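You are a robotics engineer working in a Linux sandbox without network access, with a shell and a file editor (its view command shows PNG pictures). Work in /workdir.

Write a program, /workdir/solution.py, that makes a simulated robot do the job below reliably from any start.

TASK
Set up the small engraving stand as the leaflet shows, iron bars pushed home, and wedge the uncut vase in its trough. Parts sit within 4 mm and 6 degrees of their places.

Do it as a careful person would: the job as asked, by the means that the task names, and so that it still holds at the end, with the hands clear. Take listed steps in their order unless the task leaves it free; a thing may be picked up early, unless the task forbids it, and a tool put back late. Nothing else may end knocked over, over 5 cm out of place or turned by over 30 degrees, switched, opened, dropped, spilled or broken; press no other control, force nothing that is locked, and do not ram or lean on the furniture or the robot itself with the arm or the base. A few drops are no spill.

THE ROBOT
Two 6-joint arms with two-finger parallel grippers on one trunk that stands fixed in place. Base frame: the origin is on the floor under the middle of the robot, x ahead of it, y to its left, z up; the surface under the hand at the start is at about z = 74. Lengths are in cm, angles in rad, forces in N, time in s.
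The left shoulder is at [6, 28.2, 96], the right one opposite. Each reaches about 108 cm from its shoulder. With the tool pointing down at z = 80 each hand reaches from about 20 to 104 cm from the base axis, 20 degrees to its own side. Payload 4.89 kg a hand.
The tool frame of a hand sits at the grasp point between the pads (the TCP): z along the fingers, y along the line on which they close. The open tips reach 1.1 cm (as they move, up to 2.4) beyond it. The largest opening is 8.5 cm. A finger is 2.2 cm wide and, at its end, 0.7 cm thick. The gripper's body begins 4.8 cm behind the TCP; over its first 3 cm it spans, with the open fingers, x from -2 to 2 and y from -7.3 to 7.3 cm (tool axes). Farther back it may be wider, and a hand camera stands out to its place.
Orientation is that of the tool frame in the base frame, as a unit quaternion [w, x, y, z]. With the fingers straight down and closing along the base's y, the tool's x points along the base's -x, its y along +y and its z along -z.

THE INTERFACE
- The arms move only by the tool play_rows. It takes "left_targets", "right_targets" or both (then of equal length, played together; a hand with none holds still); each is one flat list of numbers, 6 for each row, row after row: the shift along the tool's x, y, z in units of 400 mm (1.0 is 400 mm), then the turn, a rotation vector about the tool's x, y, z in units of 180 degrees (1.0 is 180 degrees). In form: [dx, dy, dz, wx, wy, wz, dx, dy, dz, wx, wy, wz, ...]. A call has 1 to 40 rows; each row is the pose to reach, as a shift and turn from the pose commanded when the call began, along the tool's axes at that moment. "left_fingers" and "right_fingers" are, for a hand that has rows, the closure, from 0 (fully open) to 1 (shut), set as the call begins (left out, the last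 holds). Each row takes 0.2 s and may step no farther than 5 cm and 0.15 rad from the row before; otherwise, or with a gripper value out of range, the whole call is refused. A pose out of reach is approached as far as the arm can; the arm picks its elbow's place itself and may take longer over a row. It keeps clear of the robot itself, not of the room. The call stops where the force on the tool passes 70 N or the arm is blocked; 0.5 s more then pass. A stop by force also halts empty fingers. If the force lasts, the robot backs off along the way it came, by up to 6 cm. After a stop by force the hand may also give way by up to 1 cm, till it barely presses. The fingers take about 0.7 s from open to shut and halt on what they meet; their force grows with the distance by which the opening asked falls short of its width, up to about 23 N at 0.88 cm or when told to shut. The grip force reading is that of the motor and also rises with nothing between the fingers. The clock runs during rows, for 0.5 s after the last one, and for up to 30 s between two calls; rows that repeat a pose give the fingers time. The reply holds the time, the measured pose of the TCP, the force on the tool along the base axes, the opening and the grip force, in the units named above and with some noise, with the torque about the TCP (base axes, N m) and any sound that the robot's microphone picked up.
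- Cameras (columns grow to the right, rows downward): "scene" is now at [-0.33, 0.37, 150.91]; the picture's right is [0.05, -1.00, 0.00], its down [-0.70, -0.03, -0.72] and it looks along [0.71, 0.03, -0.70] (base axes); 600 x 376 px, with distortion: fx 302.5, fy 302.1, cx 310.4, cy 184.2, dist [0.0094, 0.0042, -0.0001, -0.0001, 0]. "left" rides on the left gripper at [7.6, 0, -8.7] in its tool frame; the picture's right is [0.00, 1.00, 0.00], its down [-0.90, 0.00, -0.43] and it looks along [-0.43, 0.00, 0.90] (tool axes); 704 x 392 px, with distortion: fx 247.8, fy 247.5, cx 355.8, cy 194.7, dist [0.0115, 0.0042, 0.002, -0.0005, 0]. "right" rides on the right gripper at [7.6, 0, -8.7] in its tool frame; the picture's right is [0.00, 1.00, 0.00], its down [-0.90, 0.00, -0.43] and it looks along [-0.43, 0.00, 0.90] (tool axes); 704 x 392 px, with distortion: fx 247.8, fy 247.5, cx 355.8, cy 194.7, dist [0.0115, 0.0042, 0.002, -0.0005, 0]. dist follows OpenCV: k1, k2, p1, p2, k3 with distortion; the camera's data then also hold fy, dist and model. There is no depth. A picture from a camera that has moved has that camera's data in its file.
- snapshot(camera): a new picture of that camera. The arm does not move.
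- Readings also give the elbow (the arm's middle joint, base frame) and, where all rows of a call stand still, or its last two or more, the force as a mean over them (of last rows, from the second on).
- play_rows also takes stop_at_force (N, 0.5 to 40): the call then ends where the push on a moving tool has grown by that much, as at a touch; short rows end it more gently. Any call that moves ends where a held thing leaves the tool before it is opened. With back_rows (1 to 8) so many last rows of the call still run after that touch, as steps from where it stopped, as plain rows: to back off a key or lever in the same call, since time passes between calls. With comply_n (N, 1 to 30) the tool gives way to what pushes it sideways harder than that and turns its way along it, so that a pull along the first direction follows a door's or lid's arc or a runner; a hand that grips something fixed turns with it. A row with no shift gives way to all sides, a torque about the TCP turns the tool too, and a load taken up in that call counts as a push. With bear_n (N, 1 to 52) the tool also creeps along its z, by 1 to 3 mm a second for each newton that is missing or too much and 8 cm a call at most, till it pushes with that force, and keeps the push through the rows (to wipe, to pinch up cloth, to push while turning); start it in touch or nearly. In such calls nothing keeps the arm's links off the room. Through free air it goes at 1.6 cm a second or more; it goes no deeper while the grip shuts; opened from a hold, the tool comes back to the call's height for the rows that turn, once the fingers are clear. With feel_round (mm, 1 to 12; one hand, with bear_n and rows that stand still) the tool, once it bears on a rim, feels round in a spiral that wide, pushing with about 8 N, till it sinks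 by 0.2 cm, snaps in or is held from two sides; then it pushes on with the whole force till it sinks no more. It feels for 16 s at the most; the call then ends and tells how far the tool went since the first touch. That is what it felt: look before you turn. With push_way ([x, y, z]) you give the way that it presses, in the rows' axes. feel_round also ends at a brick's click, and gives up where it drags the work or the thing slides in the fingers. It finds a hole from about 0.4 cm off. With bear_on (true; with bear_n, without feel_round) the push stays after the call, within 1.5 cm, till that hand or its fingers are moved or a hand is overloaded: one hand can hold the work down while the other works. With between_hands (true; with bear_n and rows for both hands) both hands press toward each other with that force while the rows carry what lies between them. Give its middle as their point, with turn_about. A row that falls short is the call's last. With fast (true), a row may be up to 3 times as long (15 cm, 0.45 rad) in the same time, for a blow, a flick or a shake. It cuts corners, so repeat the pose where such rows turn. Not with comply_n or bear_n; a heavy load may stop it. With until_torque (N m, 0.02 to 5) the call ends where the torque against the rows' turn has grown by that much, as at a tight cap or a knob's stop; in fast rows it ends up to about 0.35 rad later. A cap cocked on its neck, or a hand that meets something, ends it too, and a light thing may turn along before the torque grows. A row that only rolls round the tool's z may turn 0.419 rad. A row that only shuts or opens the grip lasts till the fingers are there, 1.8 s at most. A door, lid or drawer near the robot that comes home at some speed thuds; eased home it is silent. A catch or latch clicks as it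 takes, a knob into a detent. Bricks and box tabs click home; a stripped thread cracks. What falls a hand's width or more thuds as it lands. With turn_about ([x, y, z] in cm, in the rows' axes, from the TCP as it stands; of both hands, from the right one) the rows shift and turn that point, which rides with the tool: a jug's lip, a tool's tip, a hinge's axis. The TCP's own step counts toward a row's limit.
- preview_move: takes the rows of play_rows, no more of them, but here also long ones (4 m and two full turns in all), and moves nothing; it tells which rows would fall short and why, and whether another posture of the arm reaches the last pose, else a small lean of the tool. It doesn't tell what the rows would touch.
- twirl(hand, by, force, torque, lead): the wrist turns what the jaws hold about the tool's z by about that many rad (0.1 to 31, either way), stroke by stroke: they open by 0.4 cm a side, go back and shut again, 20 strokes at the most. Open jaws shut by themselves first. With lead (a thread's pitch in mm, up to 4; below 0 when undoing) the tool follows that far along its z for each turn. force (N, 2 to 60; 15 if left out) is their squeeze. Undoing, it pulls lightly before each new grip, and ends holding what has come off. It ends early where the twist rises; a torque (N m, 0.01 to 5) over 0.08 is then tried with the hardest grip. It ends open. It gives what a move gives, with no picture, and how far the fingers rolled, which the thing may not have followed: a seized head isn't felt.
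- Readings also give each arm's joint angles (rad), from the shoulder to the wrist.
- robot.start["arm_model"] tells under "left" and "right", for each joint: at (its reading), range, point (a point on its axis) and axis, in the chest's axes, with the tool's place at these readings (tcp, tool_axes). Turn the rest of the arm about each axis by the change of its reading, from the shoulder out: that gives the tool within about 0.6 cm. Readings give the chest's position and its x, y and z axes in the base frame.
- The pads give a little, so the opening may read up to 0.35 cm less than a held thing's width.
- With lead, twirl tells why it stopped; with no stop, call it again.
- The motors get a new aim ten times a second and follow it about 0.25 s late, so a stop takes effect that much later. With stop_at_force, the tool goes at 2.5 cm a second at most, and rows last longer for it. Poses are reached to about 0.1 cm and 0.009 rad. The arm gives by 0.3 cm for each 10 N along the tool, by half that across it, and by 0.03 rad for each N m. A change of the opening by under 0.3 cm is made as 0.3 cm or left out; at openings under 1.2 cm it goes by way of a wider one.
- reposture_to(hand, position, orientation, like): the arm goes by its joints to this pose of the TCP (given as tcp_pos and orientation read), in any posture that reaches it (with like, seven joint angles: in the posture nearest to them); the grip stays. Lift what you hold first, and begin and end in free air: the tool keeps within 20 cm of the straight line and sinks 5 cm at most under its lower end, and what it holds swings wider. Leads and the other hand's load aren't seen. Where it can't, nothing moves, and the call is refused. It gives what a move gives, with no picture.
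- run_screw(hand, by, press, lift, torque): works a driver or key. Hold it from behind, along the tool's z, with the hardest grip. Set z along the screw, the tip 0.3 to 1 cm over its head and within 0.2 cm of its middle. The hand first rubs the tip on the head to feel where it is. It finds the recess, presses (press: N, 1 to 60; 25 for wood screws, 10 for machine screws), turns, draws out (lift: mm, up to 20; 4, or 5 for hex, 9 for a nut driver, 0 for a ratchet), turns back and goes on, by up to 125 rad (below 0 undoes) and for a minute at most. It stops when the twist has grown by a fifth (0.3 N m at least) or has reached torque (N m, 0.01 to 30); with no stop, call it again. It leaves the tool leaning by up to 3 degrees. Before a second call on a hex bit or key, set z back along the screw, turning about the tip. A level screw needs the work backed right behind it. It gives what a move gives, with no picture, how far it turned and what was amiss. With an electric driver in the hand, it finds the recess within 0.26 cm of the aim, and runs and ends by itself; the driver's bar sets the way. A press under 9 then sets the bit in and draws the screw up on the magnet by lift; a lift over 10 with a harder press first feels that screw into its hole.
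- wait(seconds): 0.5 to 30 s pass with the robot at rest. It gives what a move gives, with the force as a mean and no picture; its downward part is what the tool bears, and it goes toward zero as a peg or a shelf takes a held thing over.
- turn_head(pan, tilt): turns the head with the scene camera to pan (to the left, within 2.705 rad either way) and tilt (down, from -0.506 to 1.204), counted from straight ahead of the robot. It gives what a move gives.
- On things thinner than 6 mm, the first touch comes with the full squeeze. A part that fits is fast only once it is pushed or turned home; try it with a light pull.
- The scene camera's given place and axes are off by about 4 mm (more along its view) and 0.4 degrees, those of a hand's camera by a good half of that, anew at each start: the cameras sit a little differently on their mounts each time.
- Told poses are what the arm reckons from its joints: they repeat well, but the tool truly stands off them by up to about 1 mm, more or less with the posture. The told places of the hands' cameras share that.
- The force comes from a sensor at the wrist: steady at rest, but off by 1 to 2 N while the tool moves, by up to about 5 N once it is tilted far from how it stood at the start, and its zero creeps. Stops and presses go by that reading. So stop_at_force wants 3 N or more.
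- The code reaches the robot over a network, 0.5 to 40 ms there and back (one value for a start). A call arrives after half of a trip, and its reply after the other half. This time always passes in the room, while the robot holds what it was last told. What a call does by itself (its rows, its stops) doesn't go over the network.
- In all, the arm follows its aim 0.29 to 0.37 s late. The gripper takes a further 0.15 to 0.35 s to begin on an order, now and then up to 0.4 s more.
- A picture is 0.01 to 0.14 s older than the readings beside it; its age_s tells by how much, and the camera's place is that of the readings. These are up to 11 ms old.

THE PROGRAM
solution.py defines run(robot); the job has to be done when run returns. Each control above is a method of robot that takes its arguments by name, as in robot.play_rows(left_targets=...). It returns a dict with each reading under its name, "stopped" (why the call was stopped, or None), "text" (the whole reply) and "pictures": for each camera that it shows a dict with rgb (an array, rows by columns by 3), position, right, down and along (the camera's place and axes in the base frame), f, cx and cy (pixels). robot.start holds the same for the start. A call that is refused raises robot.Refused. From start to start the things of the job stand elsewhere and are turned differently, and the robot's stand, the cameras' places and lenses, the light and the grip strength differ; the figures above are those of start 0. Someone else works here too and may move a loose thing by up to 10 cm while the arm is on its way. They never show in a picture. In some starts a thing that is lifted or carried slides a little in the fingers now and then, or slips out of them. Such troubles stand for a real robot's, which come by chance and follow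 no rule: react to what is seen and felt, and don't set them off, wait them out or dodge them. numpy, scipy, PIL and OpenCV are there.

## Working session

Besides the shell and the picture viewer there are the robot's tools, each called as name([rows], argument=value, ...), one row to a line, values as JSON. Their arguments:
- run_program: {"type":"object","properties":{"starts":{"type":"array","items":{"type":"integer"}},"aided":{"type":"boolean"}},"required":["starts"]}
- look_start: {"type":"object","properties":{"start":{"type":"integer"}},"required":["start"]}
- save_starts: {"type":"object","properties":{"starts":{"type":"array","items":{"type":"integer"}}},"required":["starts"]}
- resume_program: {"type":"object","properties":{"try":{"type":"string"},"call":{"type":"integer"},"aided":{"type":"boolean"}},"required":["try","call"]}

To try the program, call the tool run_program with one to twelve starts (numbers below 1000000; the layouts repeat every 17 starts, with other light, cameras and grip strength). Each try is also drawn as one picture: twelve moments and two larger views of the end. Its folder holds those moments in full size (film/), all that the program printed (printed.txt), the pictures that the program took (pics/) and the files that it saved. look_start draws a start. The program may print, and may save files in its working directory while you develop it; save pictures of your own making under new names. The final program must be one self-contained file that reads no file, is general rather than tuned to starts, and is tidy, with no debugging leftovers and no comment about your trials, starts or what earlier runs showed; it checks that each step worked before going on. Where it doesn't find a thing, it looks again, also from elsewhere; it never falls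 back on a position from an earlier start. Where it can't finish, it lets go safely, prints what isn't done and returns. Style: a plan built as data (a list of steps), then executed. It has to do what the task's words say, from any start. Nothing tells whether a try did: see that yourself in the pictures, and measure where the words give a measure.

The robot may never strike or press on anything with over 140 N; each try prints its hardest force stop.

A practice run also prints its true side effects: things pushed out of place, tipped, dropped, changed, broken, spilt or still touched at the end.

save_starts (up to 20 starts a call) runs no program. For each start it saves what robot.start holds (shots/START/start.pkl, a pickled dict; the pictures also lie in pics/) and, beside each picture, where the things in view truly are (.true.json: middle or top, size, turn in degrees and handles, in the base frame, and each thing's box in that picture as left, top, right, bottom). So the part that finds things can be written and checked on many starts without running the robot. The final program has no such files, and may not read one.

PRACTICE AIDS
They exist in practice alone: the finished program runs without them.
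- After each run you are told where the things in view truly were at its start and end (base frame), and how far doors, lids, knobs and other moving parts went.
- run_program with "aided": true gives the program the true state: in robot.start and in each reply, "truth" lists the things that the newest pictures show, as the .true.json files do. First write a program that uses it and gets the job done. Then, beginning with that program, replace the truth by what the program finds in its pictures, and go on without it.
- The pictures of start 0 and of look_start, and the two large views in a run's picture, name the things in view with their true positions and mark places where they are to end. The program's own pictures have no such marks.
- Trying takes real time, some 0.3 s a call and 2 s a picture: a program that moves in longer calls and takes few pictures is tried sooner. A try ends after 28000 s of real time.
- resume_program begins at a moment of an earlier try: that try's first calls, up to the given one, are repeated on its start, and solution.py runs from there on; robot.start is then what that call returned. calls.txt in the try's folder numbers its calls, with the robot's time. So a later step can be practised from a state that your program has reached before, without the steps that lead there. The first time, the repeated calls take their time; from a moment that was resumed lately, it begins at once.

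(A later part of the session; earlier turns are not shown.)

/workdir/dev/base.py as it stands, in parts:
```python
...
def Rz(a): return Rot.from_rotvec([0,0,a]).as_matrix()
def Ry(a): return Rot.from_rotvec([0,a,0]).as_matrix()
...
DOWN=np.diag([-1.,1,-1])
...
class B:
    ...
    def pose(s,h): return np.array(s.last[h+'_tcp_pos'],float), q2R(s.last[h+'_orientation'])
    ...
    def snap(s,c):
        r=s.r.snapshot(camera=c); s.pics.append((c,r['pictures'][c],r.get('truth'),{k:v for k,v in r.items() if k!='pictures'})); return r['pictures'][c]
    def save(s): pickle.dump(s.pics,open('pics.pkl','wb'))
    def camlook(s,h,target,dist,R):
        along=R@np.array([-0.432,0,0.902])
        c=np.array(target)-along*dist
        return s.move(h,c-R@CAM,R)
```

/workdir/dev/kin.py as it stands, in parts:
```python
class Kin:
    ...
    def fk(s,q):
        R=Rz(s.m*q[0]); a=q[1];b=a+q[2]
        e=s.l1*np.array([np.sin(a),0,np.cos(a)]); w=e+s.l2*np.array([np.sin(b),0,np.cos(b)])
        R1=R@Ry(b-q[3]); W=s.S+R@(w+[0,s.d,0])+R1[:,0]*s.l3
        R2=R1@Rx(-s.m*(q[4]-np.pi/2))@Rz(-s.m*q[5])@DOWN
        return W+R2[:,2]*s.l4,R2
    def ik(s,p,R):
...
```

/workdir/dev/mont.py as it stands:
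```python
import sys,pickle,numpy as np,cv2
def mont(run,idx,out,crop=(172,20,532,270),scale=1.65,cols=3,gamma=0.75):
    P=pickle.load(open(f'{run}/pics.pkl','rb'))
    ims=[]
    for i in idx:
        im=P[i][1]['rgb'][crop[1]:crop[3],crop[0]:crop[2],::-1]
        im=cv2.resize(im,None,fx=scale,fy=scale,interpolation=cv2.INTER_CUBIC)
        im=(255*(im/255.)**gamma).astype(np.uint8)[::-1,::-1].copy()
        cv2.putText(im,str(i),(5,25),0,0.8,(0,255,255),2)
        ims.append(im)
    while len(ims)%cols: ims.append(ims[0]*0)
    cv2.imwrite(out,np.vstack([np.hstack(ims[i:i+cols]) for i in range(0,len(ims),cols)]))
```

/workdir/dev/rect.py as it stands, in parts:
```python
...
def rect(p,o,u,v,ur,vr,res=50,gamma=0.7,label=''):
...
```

View /tmp/a.png

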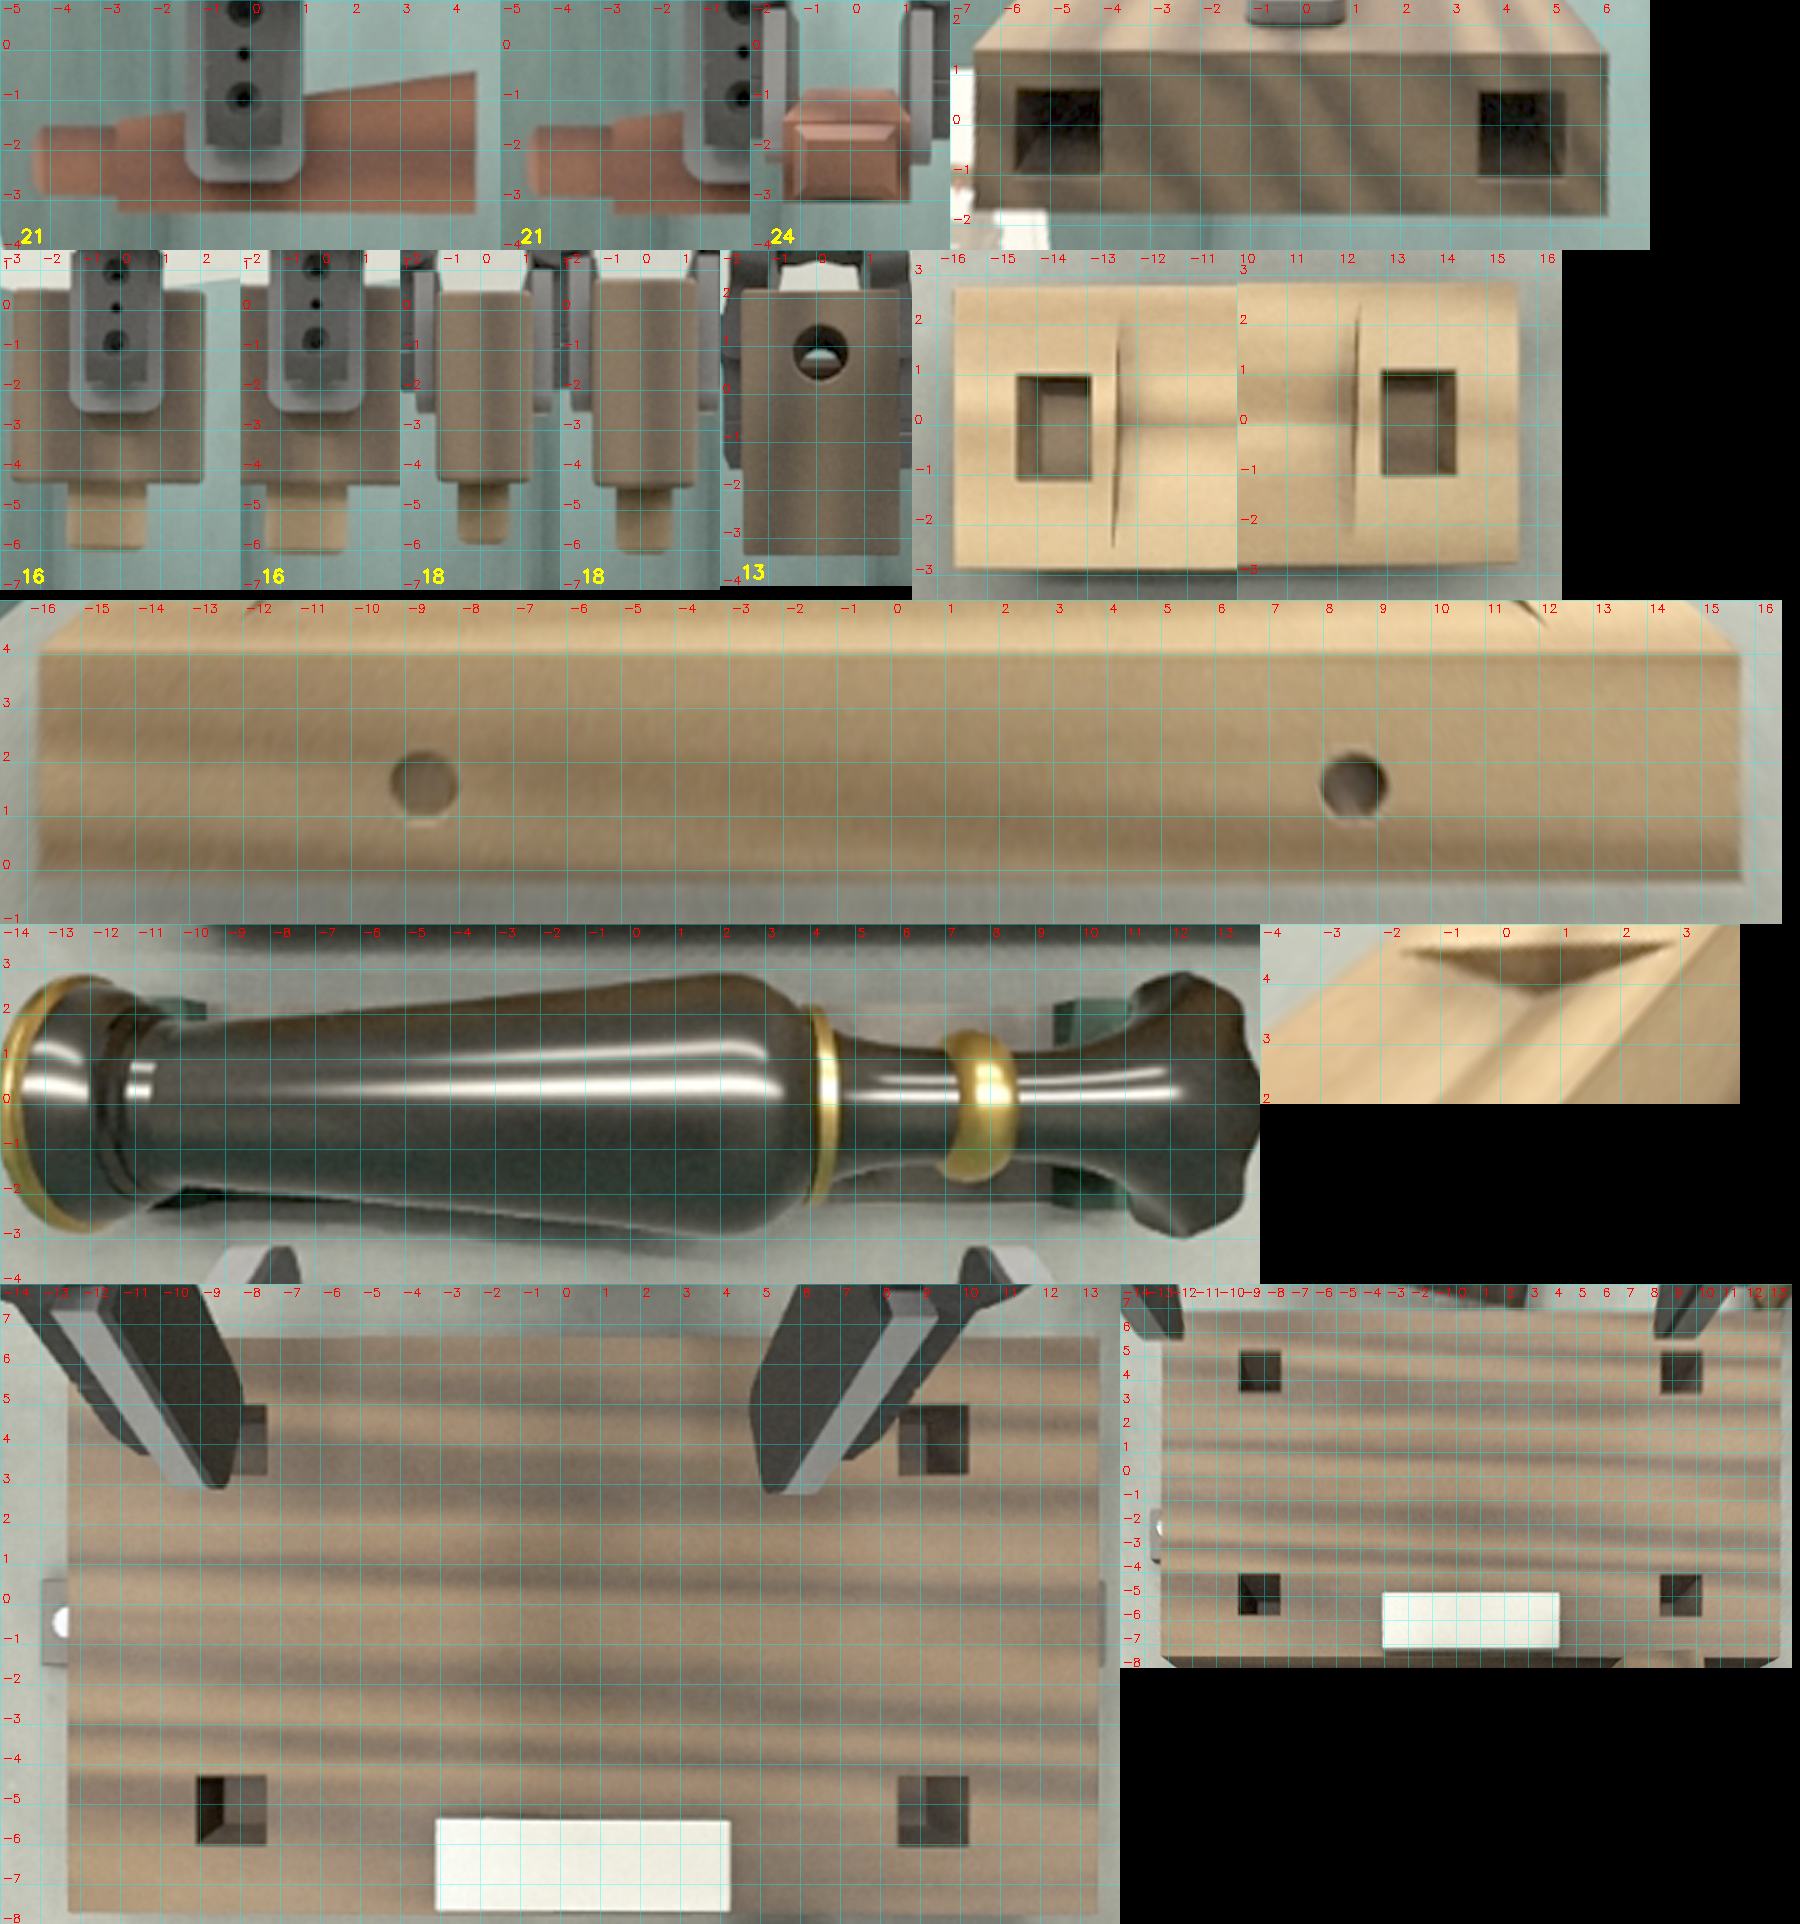

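```bash
cd /workdir
cat > dev/base2.py <<'EOF'
D=np.radians
class B2(B):
    def __init__(s,robot):
        B.__init__(s,robot); s.K={h:Kin(robot.start['arm_model'][h],robot.start['chest position']) for h in ['left','right']}
    def go(s,h,p,R,step=4.0,verbose=False,fix=0,**kw):
        p=np.array(p,float)
        for it in range(1+fix):
            p0,R0=s.pose(h);K=s.K[h];q0=K.ik(p0,R0);q1=K.ik(p,R);assert q1 is not None and abs(q1[5])<3.03,(p,q1)
            if it and np.linalg.norm((p0-p)[:2])<0.05: break
            n=max(1,int(np.ceil(max(np.linalg.norm(p-p0)/step,np.abs(q1-q0)[3:].max()/0.1))))
            rows=[]
            for i in range(1,n+1):
                Ri=K.fk(q0+(q1-q0)*i/n)[1] if i<n else R
                rows+=list(R0.T@(p-p0)*i/n/40)+list(Rot.from_matrix(R0.T@Ri).as_rotvec()/np.pi)
            s.last=s.r.play_rows(**{h+'_targets':[float(x) for x in rows]},**kw)
        p0,R0=s.pose(h)
        if verbose or s.last['stopped']: print('  go',h,np.round(p,2),'err',np.round(p0-p,2),np.round(Rot.from_matrix(R0.T@R).magnitude(),3),s.last['stopped'],'F',s.last[h+'_ft_force'],'T',s.last[h+'_wrist_torque'],'gap',s.last[h+'_finger_gap'],[l for l in s.last['text'].split('\n') if not l.startswith(('left','right','chest','head'))])
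        if not kw: assert np.linalg.norm(p0-p)<1
        return s.last
    def grip(s,h,w):
        s.last=s.r.play_rows(**{h+'_targets':[0.]*6,h+'_fingers':float(np.clip(1-w/8.5,0,1))})
    def shot(s,h):
        s.last=s.r.wait(seconds=0.5); s.snap(h); s.pics[-1][3].update({k:v for k,v in s.last.items() if k!='pictures'})
    def truth(s,name):
        r=s.r.snapshot(camera='scene'); print('  truth',[(t['centre'],t['yaw'],t['tilt']) for t in r['truth'] if name in t['name']])
    def pick(s,h,p,R,w,H=103):
        s.grip(h,w); s.go(h,[p[0],p[1],H],R); s.go(h,np.array(p)-3*R[:,2],R); s.go(h,p,R,step=1,fix=1); s.grip(h,0); s.go(h,np.array(p)+[0,0,2],R,step=1); s.go(h,[p[0],p[1],H],R)
        print('picked gap',s.last[h+'_finger_gap'],s.last[h+'_ft_force'])
    def place(s,h,p,R,w,depth=1.6,H=103,f=15):
        p=np.array(p)
        s.go(h,[p[0],p[1],H],R); s.go(h,p+[0,0,depth+0.8],R,step=3,fix=2,verbose=True); s.shot(h)
        s.go(h,p-[0,0,0.8],R,step=0.2,stop_at_force=f)
        s.go(h,*s.pose(h),bear_n=25,verbose=True) ; print('   rel',np.round(s.pose(h)[0]-p,2)); s.shot(h)
        s.grip(h,w); s.go(h,s.pose(h)[0]-4*R[:,2],R,step=1.5); s.go(h,[*s.pose(h)[0][:2],H],R)
EOF
cat > dev/e4.py <<'EOF'
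def run(robot):
    b=B2(robot)
    C=np.array([61.5,-10,76.8])
    try:
        b.go('right',[55,-45,105],DOWN)
        for (x,y,yaw),(dx,dy) in zip([(49.4,28.2,42),(59.8,27,-23),(78.4,24.3,23)],[(4.5,-8.53),(4.5,8.53),(-4.5,8.53)]):
            b.pick('left',[x,y,83.2],Rz(D(yaw))@DOWN,4.6)
            b.place('left',C+[dx,dy,7.6],DOWN,4.2); b.truth('leg')
        b.go('left',[55,35,105],DOWN)
        b.pick('right',[73.2,-24.5,83.2],Rz(D(40))@DOWN,4.6)
        b.place('right',C+[-4.5,-8.53,7.6],DOWN,4.2); b.truth('leg')
        for (x,y,yaw),dy in zip([(75.3,-7.1,78),(46.8,-24.1,37)],[8.53,-8.53]):
            b.pick('right',[x,y,76.9],Rz(D(yaw))@DOWN,4.8)
            b.place('right',C+[0,dy,8+2.9],DOWN,4.6); b.truth('bearer')
        b.pick('right',[61.6,-41.5,77.2],DOWN,7.2)
        b.place('right',C+[0,0,8+2.4+3.2],Rz(D(90))@DOWN,7.2,depth=3); b.truth('plank')
        b.go('right',[55,-45,105],DOWN)
    finally: b.save()
EOF
cat dev/base.py dev/kin.py dev/base2.py dev/e4.py > solution.py
```

```text
(no output)
```

run_program(starts=[1], aided=true)

```text
start 1: the program crashed; ended at 30 s after 20 calls; force stops 0; side effects: none; picture: runs/006_start1/film.png
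truly, at the start (base frame, cm): stand leg middle [49.4, 28.2, 79.6], turned 132.0 degrees; stand leg middle [73.2, -24.5, 79.6], turned -50.0 degrees; stand leg middle [59.8, 27.0, 79.6], turned 157.0 degrees; stand leg middle [78.4, 24.3, 79.6], turned 23.0 degrees; cross bearer middle [75.3, -7.1, 76.7], turned -12.0 degrees; cross bearer middle [46.8, -24.1, 76.7], turned -53.0 degrees; trough plank middle [61.6, -41.5, 76.1], turned 0.0 degrees; iron bar middle [52.8, 21.6, 76.0], turned -90.0 degrees; iron bar middle [49.9, 11.4, 74.9], turned -39.0 degrees; cleat middle [50.4, -15.5, 77.3], turned 94.0 degrees; uncut vase middle [57.5, -49.5, 77.9], turned -90.0 degrees; wedge middle [51.9, -32.2, 75.4], turned -178.0 degrees; leaflet middle [94.7, -11.9, 87.3], turned -101.0 degrees
truly, at the end (base frame, cm): stand leg middle [66.0, -18.5, 80.8], turned 90.0 degrees; stand leg middle [73.2, -24.5, 79.6], turned -50.0 degrees; cross bearer middle [75.3, -7.1, 76.7], turned -12.0 degrees; cross bearer middle [46.8, -24.1, 76.7], turned -53.0 degrees; trough plank middle [61.6, -41.5, 76.1], turned 0.0 degrees; iron bar middle [49.9, 11.4, 74.9], turned -39.0 degrees; cleat middle [50.4, -15.5, 77.3], turned 94.0 degrees; uncut vase middle [57.5, -49.5, 77.9], turned -90.0 degrees; wedge middle [51.9, -32.2, 75.4], turned -178.0 degrees; leaflet middle [94.7, -11.9, 87.3], turned -101.0 degrees
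picked gap 2.79 [-0.3, 0.5, -1.0]
  go left [ 66.   -18.53  86.8 ] err [-0.05  0.04 -0.01] 0.003 None F [0.0, 0.8, -1.1] T [-0.11, 0.01, 0.01] gap 2.79 ['time: 19.9']
  go left [ 66.   -18.5   84.36] err [0.01 0.   0.  ] 0.002 None F [-5.5, 4.3, 19.9] T [0.09, 0.02, 0.01] gap 2.79 ['time: 25.7']
   rel [ 0.01  0.03 -0.04]
Traceback (most recent call last):
  File "solution.py", line 104, in run
    b.place('left',C+[dx,dy,7.6],DOWN,4.2); b.truth('leg')
    ~~~~~~~^^^^^^^^^^^^^^^^^^^^^^^^^^^^^^^
  File "solution.py", line 96, in place
    s.grip(h,w); s.go(h,s.pose(h)[0]-4*R[:,2],R,step=1.5); s.go(h,[*s.pose(h)[0][:2],H],R)
                 ~~~~^^^^^^^^^^^^^^^^^^^^^^^^^^^^^^^^^^^^
  File "solution.py", line 80, in go
    if not kw: assert np.linalg.norm(p0-p)<1
                      ^^^^^^^^^^^^^^^^^^^^^^
AssertionError
```

```bash
cd /workdir; R=$(ls -d runs/* | tail -1); echo $R; cut -c1-330 $R/printed.txt; tail -1 $R/calls.txt
```

```text
runs/006_start1
picked gap 2.79 [-0.3, 0.5, -1.0]
  go left [ 66.   -18.53  86.8 ] err [-0.05  0.04 -0.01] 0.003 None F [0.0, 0.8, -1.1] T [-0.11, 0.01, 0.01] gap 2.79 ['time: 19.9']
  go left [ 66.   -18.5   84.36] err [0.01 0.   0.  ] 0.002 None F [-5.5, 4.3, 19.9] T [0.09, 0.02, 0.01] gap 2.79 ['time: 25.7']
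   rel [ 0.01  0.03 -0.04]
Traceback (most recent call last):
  File "solution.py", line 104, in run
    b.place('left',C+[dx,dy,7.6],DOWN,4.2); b.truth('leg')
    ~~~~~~~^^^^^^^^^^^^^^^^^^^^^^^^^^^^^^^
  File "solution.py", line 96, in place
    s.grip(h,w); s.go(h,s.pose(h)[0]-4*R[:,2],R,step=1.5); s.go(h,[*s.pose(h)[0][:2],H],R)
                 ~~~~^^^^^^^^^^^^^^^^^^^^^^^^^^^^^^^^^^^^
  File "solution.py", line 80, in go
    if not kw: assert np.linalg.norm(p0-p)<1
                      ^^^^^^^^^^^^^^^^^^^^^^
AssertionError
20 29.8 s play_rows
```

```bash
cd /workdir; python3 - <<'EOF'
s=open('dev/base2.py').read()
s=s.replace("s.go(h,p-[0,0,0.8],R,step=0.2,stop_at_force=f)","s.go(h,p-[0,0,0.8],R,step=0.2,stop_at_force=f,verbose=True)")
s=s.replace("        s.grip(h,w); s.go(h,s.pose(h)[0]-4*R[:,2],R,step=1.5);","        s.go(h,s.pose(h)[0]+[0,0,s.last[h+'_ft_force'][2]*0.03],s.pose(h)[1],verbose=True); s.grip(h,w); s.go(h,s.pose(h)[0]-4*R[:,2],R,step=1.5,verbose=True);")
s=s.replace("if not kw: assert np.linalg.norm(p0-p)<1","if not kw: assert np.linalg.norm(p0-p)<2")
open('dev/base2.py','w').write(s)
EOF
cat dev/base.py dev/kin.py dev/base2.py dev/e4.py > solution.py
```

```text
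(no output)
```

run_program(starts=[1], aided=true)

```text
start 1: the program crashed; ended at 220 s after 155 calls; force stops 0; side effects: none; picture: runs/007_start1/film.png
truly, at the start (base frame, cm): stand leg middle [49.4, 28.2, 79.6], turned 132.0 degrees; stand leg middle [73.2, -24.5, 79.6], turned -50.0 degrees; stand leg middle [59.8, 27.0, 79.6], turned 157.0 degrees; stand leg middle [78.4, 24.3, 79.6], turned 23.0 degrees; cross bearer middle [75.3, -7.1, 76.7], turned -12.0 degrees; cross bearer middle [46.8, -24.1, 76.7], turned -53.0 degrees; trough plank middle [61.6, -41.5, 76.1], turned 0.0 degrees; iron bar middle [52.8, 21.6, 76.0], turned -90.0 degrees; iron bar middle [49.9, 11.4, 74.9], turned -39.0 degrees; cleat middle [50.4, -15.5, 77.3], turned 94.0 degrees; uncut vase middle [57.5, -49.5, 77.9], turned -90.0 degrees; wedge middle [51.9, -32.2, 75.4], turned -178.0 degrees; leaflet middle [94.7, -11.9, 87.3], turned -101.0 degrees
truly, at the end (base frame, cm): stand leg middle [66.0, -18.5, 80.8], turned 90.0 degrees; stand leg middle [57.0, -18.5, 80.8], turned -90.0 degrees; stand leg middle [66.0, -1.5, 80.8], turned 180.0 degrees; stand leg middle [57.0, -1.5, 80.8], turned 0.0 degrees; cross bearer middle [61.5, -1.4, 87.5], turned -90.0 degrees; cross bearer middle [61.5, -18.5, 87.5], turned -90.0 degrees; trough plank middle [61.5, -9.9, 89.3], turned 90.0 degrees; iron bar middle [52.8, 21.6, 76.0], turned -90.0 degrees; iron bar middle [49.9, 11.4, 74.9], turned -39.0 degrees; cleat middle [50.4, -15.5, 77.3], turned 94.0 degrees; uncut vase middle [57.5, -49.5, 77.9], turned -90.0 degrees; wedge middle [51.9, -32.2, 75.4], turned -178.0 degrees; leaflet middle [94.7, -11.9, 87.3], turned -101.0 degrees
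he tool changed by as much as was asked; the commanded pose now lies on the row's line, as far along as the tool got"]
  go right [ 61.53 -18.56  87.69] err [-0.01  0.01 -0.01] 0.002 None F [0.7, -1.6, 13.0] T [0.05, -0.01, -0.06] gap 3.19 ['time: 183.8']
   rel [ 0.02 -0.02 -0.02]
  go right [ 61.52 -18.55  88.07] err [-0.02  0.   -0.4 ] 0.0 None F [1.4, -0.2, 5.2] T [-0.06, -0.07, 0.04] gap 3.19 ['time: 185.7']
  go right [ 61.49 -18.55  91.67] err [ 0.02  0.   -0.18] 0.004 None F [0.5, 0.0, 0.5] T [0.02, 0.06, 0.01] gap 4.6 ['time: 188.7']
  truth [([61.5, -1.4, 87.5], -90.0, 0), ([61.5, -18.5, 87.5], -90.0, 0)]
picked gap 5.61 [0.1, 0.0, -3.4]
  go right [ 61.5 -10.   94.2] err [ 0.02 -0.04 -0.03] 0.005 None F [0.1, 0.2, -3.1] T [-0.03, 0.02, 0.02] gap 5.61 ['time: 206.5']
  go right [ 61.5 -10.   89.6] err [0.04 0.04 0.82] 0.004 stopped in row 23 (right hand): the force on the tool changed by as much as was asked; the commanded pose now lies on the row's line, as far along as the tool got F [0.2, 0.0, -1.2] T [-0.03, 0.08, -0.03] gap 5.61 ['time: 212.9', "stopped in row 23 (right hand): the force on the tool changed by as much as was asked; the commanded pose now lies on the row's line, as far along as the tool got"]
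  go right [61.54 -9.96 90.42] err [-0.01  0.    0.  ] 0.002 None F [-3.0, -1.7, 14.7] T [0.03, 0.29, 0.07] gap 5.61 ['time: 213.8']
   rel [0.03 0.04 0.02]
  go right [61.53 -9.96 90.78] err [-0.04  0.01 -0.38] 0.001 None F [2.3, -0.5, 1.9] T [0.19, 0.05, -0.09] gap 5.61 ['time: 215.8']
  go right [61.48 -9.96 94.4 ] err [-0.05 -0.01 -0.24] 0.004 None F [0.6, 0.1, 0.0] T [-0.03, 0.08, 0.01] gap 7.25 ['time: 218.7']
  truth [([61.5, -9.9, 89.3], 90.0, 0)]
Traceback (most recent call last):
  File "solution.py", line 113, in run
    b.go('right',[55,-45,105],DOWN)
    ~~~~^^^^^^^^^^^^^^^^^^^^^^^^^^^
  File "solution.py", line 77, in go
    s.last=s.r.play_rows(**{h+'_targets':[float(x) for x in rows]},**kw)
           ~~~~~~~~~~~~~^^^^^^^^^^^^^^^^^^^^^^^^^^^^^^^^^^^^^^^^^^^^^^^^
Refused: row 1 steps farther than a row can; nothing moved
```

```bash
cd /workdir; R=$(ls -d runs/* | tail -1); echo $R; head -30 $R/printed.txt | cut -c1-330 ; tail -1 $R/calls.txt
```

```text
runs/007_start1
picked gap 2.79 [0.0, 0.0, -1.3]
  go left [ 66.   -18.53  86.8 ] err [-0.05  0.08 -0.01] 0.009 None F [-0.8, 0.4, -0.8] T [-0.07, -0.11, -0.01] gap 2.79 ['time: 20.5']
  go left [ 66.   -18.53  83.6 ] err [-0.01 -0.01  0.83] 0.003 None F [-2.9, 2.6, 13.4] T [0.03, 0.18, -0.03] gap 2.79 ['time: 25.5']
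  go left [ 65.99 -18.54  84.43] err [ 0.    0.02 -0.01] 0.004 None F [-4.4, 4.6, 20.4] T [0.04, 0.15, 0.0] gap 2.79 ['time: 26.4']
   rel [-0.01  0.01  0.02]
  go left [ 66.   -18.52  85.03] err [ 0.    0.   -0.62] 0.0 None F [-1.7, 1.7, 9.6] T [0.0, 0.06, 0.01] gap 2.79 ['time: 28.3']
  go left [ 65.99 -18.53  88.41] err [-0.01  0.   -0.57] 0.003 None F [-0.3, -0.2, -1.0] T [0.03, -0.05, -0.01] gap 4.2 ['time: 31.3']
  truth [([66.0, -18.5, 80.8], 90.0, 0), ([73.2, -24.5, 79.6], -50.0, 0), ([78.4, 24.3, 79.6], 23.0, 0)]
picked gap 2.79 [-0.5, -0.6, -1.3]
  go left [66.   -1.47 86.8 ] err [ 0.01 -0.01  0.04] 0.008 None F [-0.5, -0.5, -0.4] T [0.06, -0.07, 0.02] gap 2.79 ['time: 49.5']
  go left [66.   -1.47 83.6 ] err [-0.02 -0.03  0.79] 0.006 stopped in row 17 (left hand): the force on the tool changed by as much as was asked; the commanded pose now lies on the row's line, as far along as the tool got F [-0.2, 0.4, -0.3] T [-0.1, -0.09, 0.02] gap 2.79 ['time: 54.8', "stopped in row 17 (left hand): the force 
  go left [65.98 -1.5  84.39] err [0. 0. 0.] 0.0 None F [-1.9, 1.5, 10.9] T [-0.06, -0.01, 0.01] gap 2.79 ['time: 55.7']
   rel [-0.02 -0.03 -0.01]
  go left [65.99 -1.5  84.77] err [ 0.    0.   -0.38] 0.0 None F [-0.7, 0.8, 3.5] T [-0.06, -0.03, 0.01] gap 2.79 ['time: 57.6']
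  go left [65.99 -1.51 88.39] err [ 0.05  0.07 -0.25] 0.007 None F [-0.5, 0.1, -0.4] T [-0.01, -0.1, -0.01] gap 4.2 ['time: 60.6']
  truth [([66.0, -18.5, 80.8], 90.0, 0), ([73.2, -24.5, 79.6], -50.0, 0), ([66.0, -1.5, 80.8], -180.0, 0), ([78.4, 24.3, 79.6], 23.0, 0)]
picked gap 2.79 [0.1, 0.2, -1.2]
  go left [57.   -1.47 86.8 ] err [0.01 0.04 0.03] 0.004 None F [0.2, 0.5, -0.8] T [-0.07, 0.01, 0.01] gap 2.79 ['time: 79.0']
  go left [57.   -1.47 83.6 ] err [0.01 0.03 0.76] 0.01 stopped in row 17 (left hand): the force on the tool changed by as much as was asked; the commanded pose now lies on the row's line, as far along as the tool got F [0.4, 0.1, 0.7] T [0.03, -0.04, 0.02] gap 2.79 ['time: 84.2', "stopped in row 17 (left hand): the force on the
  go left [57.01 -1.44 84.36] err [-0.01  0.    0.  ] 0.003 None F [-3.2, 2.4, 13.5] T [0.03, 0.03, 0.01] gap 2.79 ['time: 85.1']
   rel [ 0.    0.03 -0.04]
  go left [57.   -1.44 84.76] err [ 0.01 -0.01 -0.4 ] 0.0 None F [-0.7, 0.8, 4.8] T [0.0, -0.01, 0.01] gap 2.79 ['time: 87.1']
  go left [57.02 -1.45 88.36] err [-0.05 -0.02 -0.24] 0.007 None F [-0.6, -0.3, -1.1] T [0.03, -0.07, 0.0] gap 4.2 ['time: 90.0']
  truth [([66.0, -18.5, 80.8], 90.0, 0), ([73.2, -24.5, 79.6], -50.0, 0), ([66.0, -1.5, 80.8], -180.0, 0), ([57.0, -1.5, 80.8], 0.0, 0)]
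picked gap 2.79 [0.3, 0.0, -0.2]
  go right [ 57.   -18.53  86.8 ] err [ 0.05 -0.07 -0.02] 0.006 None F [0.1, 0.0, 0.2] T [-0.01, 0.01, 0.01] gap 2.79 ['time: 112.8']
  go right [ 57.   -18.53  83.6 ] err [0.08 0.03 0.75] 0.003 stopped in row 16 (right hand): the force on the tool changed by as much as was asked; the commanded pose now lies on the row's line, as far along as the tool got F [0.9, 0.0, 1.7] T [0.03, -0.01, 0.02] gap 2.79 ['time: 117.8', "stopped in row 16 (right hand): the forc
  go right [ 57.08 -18.5   84.35] err [ 0.   -0.01 -0.01] 0.002 None F [1.3, -1.6, 15.0] T [0.03, 0.18, 0.04] gap 2.79 ['time: 118.7']
   rel [ 0.08  0.02 -0.06]
  go right [ 57.08 -18.51  84.79] err [-0.02  0.01 -0.44] 0.005 None F [1.7, -0.3, 5.7] T [-0.02, -0.04, 0.04] gap 2.79 ['time: 120.7']
154 220.0 s snapshot
```

```bash
cd /workdir
python3 - <<'EOF'
s=open('dev/base2.py').read()
s=s.replace("np.abs(q1-q0)[3:].max()/0.1","(abs((q1-q0)[0])+np.abs(q1-q0)[3:].max())/0.11")
s=s.replace("s.last['stopped'],'F'","(s.last['stopped'] or '')[:70],'F'").replace("('left','right','chest','head')","('left','right','chest','head','stopped')")
s=s.replace("s.go(h,*s.pose(h),bear_n=25,verbose=True) ;","s.bear(h,25);")
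s+='''
    def bear(s,h,f,way=(0,0,-1),n=10,**kw):
        p,R=s.pose(h); s.last=s.r.play_rows(**{h+'_targets':[0.]*6*n},bear_n=f,push_way=[float(x) for x in R.T@np.array(way,float)],**kw)
        print('  bear',f,np.round(s.pose(h)[0],2),'F',s.last[h+'_ft_force'],s.last['stopped'],[l for l in s.last['text'].split('\\n') if not l.startswith(('left','right','chest','head','stopped'))])
'''
open('dev/base2.py','w').write(s)
EOF
cat > dev/e5.py <<'EOF'
def run(robot):
    b=B2(robot)
    C=np.array([61.5,-10,76.8]); X=np.array([1.,0,0])
    try:
        b.camlook('right',[50,-1.5,89],24,Rz(D(70))@Ry(D(-40))@DOWN)
        b.pick('left',[52.8-2.2,21.6,77.7],DOWN,2.5); b.shot('left')
        p=np.array([55.3-8.75-2.2,-1.47,89+1.7])
        b.go('left',[p[0]-2,p[1],103],DOWN); b.go('left',p-1.2*X,DOWN,fix=2,verbose=True); b.shot('left'); b.shot('right')
        for k in range(4):
            b.go('left',p+(k+1)*2.1*X,DOWN,step=0.3,stop_at_force=15,verbose=True)
        b.grip('left',3); b.go('left',b.pose('left')[0]-4.3*X,DOWN,step=1);b.shot('right'); b.grip('left',0)
        b.go('left',b.pose('left')[0]+5.5*X,DOWN,step=0.3,stop_at_force=12,verbose=True); b.shot('right')
        for f in [10,20,30,40]: b.bear('left',f,X)
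        b.shot('right')
        b.go('left',b.pose('left')[0]-0.7*X,DOWN,verbose=True)
        b.bear('left',8,-X)
        b.grip('left',3); b.go('left',b.pose('left')[0]+[0,0,12],DOWN,verbose=True);b.truth('bar')
    finally: b.save()
EOF
cat dev/base.py dev/kin.py dev/base2.py dev/e5.py > solution.py
```

```text
(no output)
```

resume_program(try="runs/007_start1", call=154, aided=true)

```text
start 1: the program ran to its end; ended at 279 s after 41 calls; force stops 0; side effects: none; picture: runs/008_start1/film.png
truly, at the start (base frame, cm): stand leg middle [49.4, 28.2, 79.6], turned 132.0 degrees; stand leg middle [73.2, -24.5, 79.6], turned -50.0 degrees; stand leg middle [59.8, 27.0, 79.6], turned 157.0 degrees; stand leg middle [78.4, 24.3, 79.6], turned 23.0 degrees; cross bearer middle [75.3, -7.1, 76.7], turned -12.0 degrees; cross bearer middle [46.8, -24.1, 76.7], turned -53.0 degrees; trough plank middle [61.6, -41.5, 76.1], turned 0.0 degrees; iron bar middle [52.8, 21.6, 76.0], turned -90.0 degrees; iron bar middle [49.9, 11.4, 74.9], turned -39.0 degrees; cleat middle [50.4, -15.5, 77.3], turned 94.0 degrees; uncut vase middle [57.5, -49.5, 77.9], turned -90.0 degrees; wedge middle [51.9, -32.2, 75.4], turned -178.0 degrees; leaflet middle [94.7, -11.9, 87.3], turned -101.0 degrees
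truly, at the end (base frame, cm): stand leg middle [66.0, -18.5, 80.8], turned 89.0 degrees; stand leg middle [57.0, -18.5, 80.8], turned -91.0 degrees; stand leg middle [66.0, -1.4, 80.8], turned -180.0 degrees; stand leg middle [57.0, -1.4, 80.8], turned 0.0 degrees; cross bearer middle [61.5, -1.4, 87.5], turned -90.0 degrees; cross bearer middle [61.6, -18.4, 87.5], turned -90.0 degrees; trough plank middle [61.5, -9.9, 89.3], turned 90.0 degrees; iron bar middle [57.8, -1.5, 88.8], turned -90.0 degrees; iron bar middle [49.9, 11.4, 74.9], turned -39.0 degrees; cleat middle [50.4, -15.5, 77.3], turned 94.0 degrees; uncut vase middle [57.5, -49.5, 77.9], turned -90.0 degrees; wedge middle [51.9, -32.2, 75.4], turned -178.0 degrees
move right [ 46.43 -11.31  97.14] err [-0.01 -0.08  0.07] 0.002 None F [0.8, 0.1, -0.4] gap 7.25 j [0.072, -0.063, 0.0, 2.358, 2.627, 0.942, -1.042]
picked gap 0.97 [-0.6, -0.4, -2.0]
  go left [43.15 -1.47 90.7 ] err [-0.01 -0.06 -0.02] 0.009  F [-0.1, 0.2, -1.2] T [-0.03, 0.01, 0.02] gap 0.97 ['time: 240.1']
  go left [46.45 -1.47 90.7 ] err [ 0.06  0.02 -0.03] 0.007  F [-1.4, 0.0, -2.8] T [-0.05, -0.07, -0.02] gap 0.97 ['time: 245.3']
  go left [48.55 -1.47 90.7 ] err [ 0.    0.03 -0.03] 0.008  F [-0.2, -0.4, -3.4] T [0.01, 0.13, -0.04] gap 0.97 ['time: 247.4']
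  go left [50.65 -1.47 90.7 ] err [-0.05 -0.07  0.  ] 0.005  F [-0.8, 0.5, -3.3] T [-0.08, 0.11, -0.01] gap 0.97 ['time: 249.7']
  go left [52.75 -1.47 90.7 ] err [ 0.01 -0.04  0.05] 0.003  F [-0.5, -0.3, -4.1] T [-0.05, 0.06, -0.03] gap 0.97 ['time: 252.0']
  go left [53.99 -1.42 90.76] err [-3.64 -0.04  0.07] 0.007 stopped in row 9 (left hand): the force on the tool changed by as much F [-0.7, -0.3, -1.4] T [0.04, -0.05, 0.0] gap 0.97 ['time: 260.0']
  bear 10 [51.15 -1.48 91.02] F [-5.7, -0.5, 4.8] None ['time: 263.8']
  bear 20 [53.01 -1.47 91.03] F [-6.3, -0.7, 8.3] None ['time: 266.4']
  bear 30 [54.19 -1.51 90.9 ] F [-25.1, 1.0, 6.6] None ['time: 269.1']
  bear 40 [54.71 -1.51 90.97] F [-38.4, 0.9, 9.0] None ['time: 271.8']
  go left [54.02 -1.51 90.98] err [ 0.55  0.02 -0.17] 0.005  F [-20.9, -0.5, 4.1] T [0.0, 0.6, 0.02] gap 0.97 ['time: 273.8']
  bear 8 [52.05 -1.47 90.66] F [0.4, -0.1, -2.8] None ['time: 276.4']
  go left [ 51.96  -1.43 102.67] err [0.01 0.04 0.05] 0.002  F [-0.8, -0.2, -0.3] T [0.05, -0.13, -0.01] gap 3.0 ['time: 279.4']
  truth [([57.8, -1.5, 88.8], -90.0, 0), ([49.9, 11.4, 74.9], -39.0, 1)]
```

```bash
cd /workdir; python3 -c "
import sys;sys.path.insert(0,'dev')
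from mont import *
mont('runs/008_start1',range(6),'/tmp/a.png',crop=(172,50,532,310),scale=1.65,cols=3,gamma=0.6)
"
```

```text
(no output)
```

View /tmp/a.png

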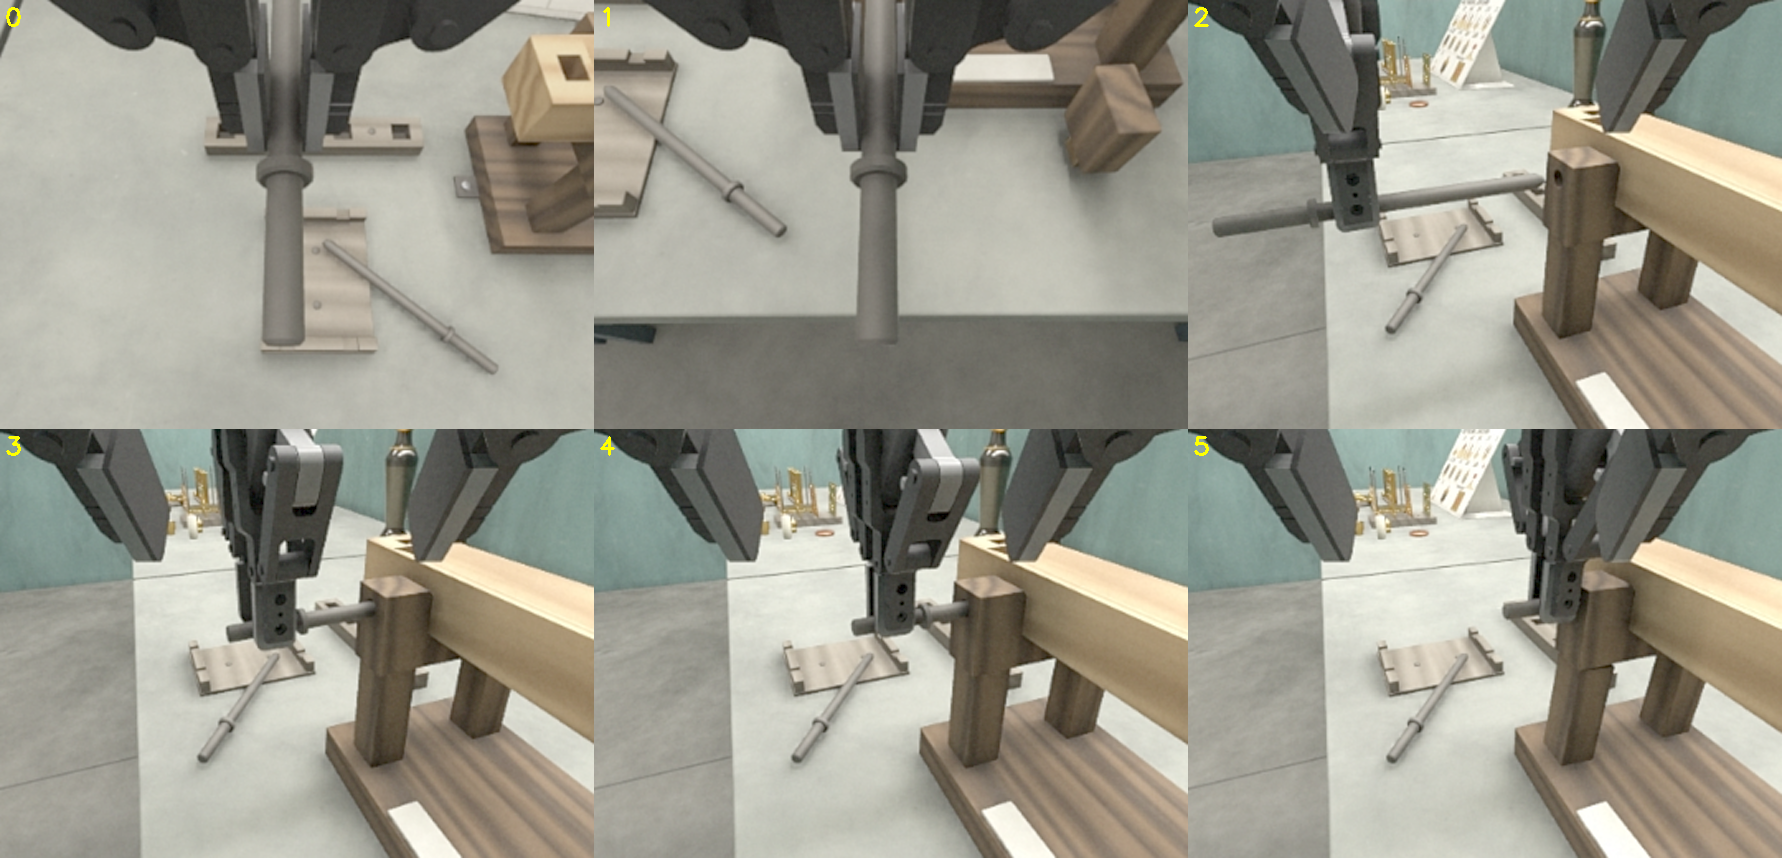

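```bash
cd /workdir
cat > dev/e6.py <<'EOF'
def run(robot):
    b=B2(robot)
    C=np.array([61.5,-10,76.8]); X=np.array([1.,0,0]); Y=np.array([0,1.,0]); Z=np.array([0,0,1.])
    try:
        b.camlook('right',[50,-1.5,89],24,Rz(D(70))@Ry(D(-40))@DOWN)
        b.pick('left',[52.8-2.2,21.6,77.7],DOWN,2.5)
        p=np.array([55.3-8.75-2.2,-1.47,88.8+1.7])
        b.go('left',[p[0]-2,p[1],103],DOWN); b.go('left',p-1.2*X,DOWN,fix=2,verbose=True)
        b.go('left',p+8.4*X,DOWN,step=0.3,stop_at_force=15,verbose=True)
        b.grip('left',3); b.go('left',b.pose('left')[0]+3*Z,DOWN);b.go('left',b.pose('left')[0]-9*X,DOWN); b.grip('left',0.3)
        b.go('left',b.pose('left')[0]-3.6*Z,DOWN,step=1);b.truth('bar')
        for k in range(3):
            b.go('left',b.pose('left')[0]+7*X,DOWN,step=0.3,stop_at_force=8+6*k,verbose=True); b.shot('right');b.truth('bar')
        for f in [10,20]: b.bear('left',f,X); b.truth('bar')
        b.shot('right')
        b.go('left',b.pose('left')[0]-2*X,DOWN,verbose=True)
        b.go('left',b.pose('left')[0]+[0,0,12],DOWN,verbose=True);b.truth('')
        b.go('left',[50,30,105],DOWN)
        b.go('right',[50,-15,103],DOWN)
        b.pick('right',[50.4,-15.5,80.2],Rz(D(4))@DOWN,4.0,H=103)
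        b.place('right',[61.5,-10+13.45,91.4+4.6],DOWN,4.0); b.truth('cleat')
        b.go('right',[57.5,-49.5,103],DOWN)
        b.pick('right',[57.5+1.0,-49.5,78.6],DOWN,8.2,H=104); b.shot('right'); print(b.last['right_ft_force'],b.last['right_wrist_torque'])
        R=Rz(D(-90))@DOWN; p=np.array([61.5,-10+0.2-1.0,93.67+0.7])
        b.go('right',p+[0,-0.6,9],R); b.camlook('left',[61.5,-3,94],26,Rz(D(-50))@Ry(D(-35))@DOWN); b.go('right',p+[0,-0.6,1.2],R,step=1.5); b.shot('left')
        b.go('right',p+[0,1,1.2],R,step=0.1,stop_at_force=4,verbose=True); q=b.pose('right')[0]
        b.go('right',q+[0,-0.08,-2],R,step=0.1,stop_at_force=6,verbose=True); b.shot('left')
        b.grip('right',8); b.go('right',b.pose('right')[0]+[0,0,9],R,step=2); b.truth('vase'); b.shot('left')
        b.go('left',[50,30,105],DOWN)
        t=Rz(D(2))@X; R=Rz(D(2))@Ry(D(-55))@Rz(D(170))@DOWN
        R=Rz(D(2))@Ry(D(-35))@DOWN
        Tw=np.eye(4); Tw[:3,:3]=np.array([Z,np.cross(-t,Z),-t]).T; Tw[:3,3]=np.array([51.9,-32.2,75.0])+2.8*t   # x to sloped face, z to head; origin at shoulder on tenon axis
        g=np.array([51.9,-32.2,76.7])-4.2*t
        b.pick('right',g,R,4.4,H=103); b.shot('right')
        Tg=np.eye(4);Tg[:3,:3]=R;Tg[:3,3]=g
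        Tf=np.eye(4);Tf[:3,:3]=Rz(D(90));Tf[:3,3]=[61.5,-10-13.45,91.4]
        Tp=Tf@np.linalg.inv(Tw)@Tg; print(Tp)
        b.place('right',Tp[:3,3],Tp[:3,:3],4.4,depth=2.5,H=110); b.truth('')
        b.go('right',[55,-45,110],DOWN); b.camlook('right',[61.5,-20,94],22,Rz(D(0))@Ry(D(-40))@DOWN); b.shot('right')
    finally: b.save()
EOF
cat dev/base.py dev/kin.py dev/base2.py dev/e6.py > solution.py
```

```text
(no output)
```

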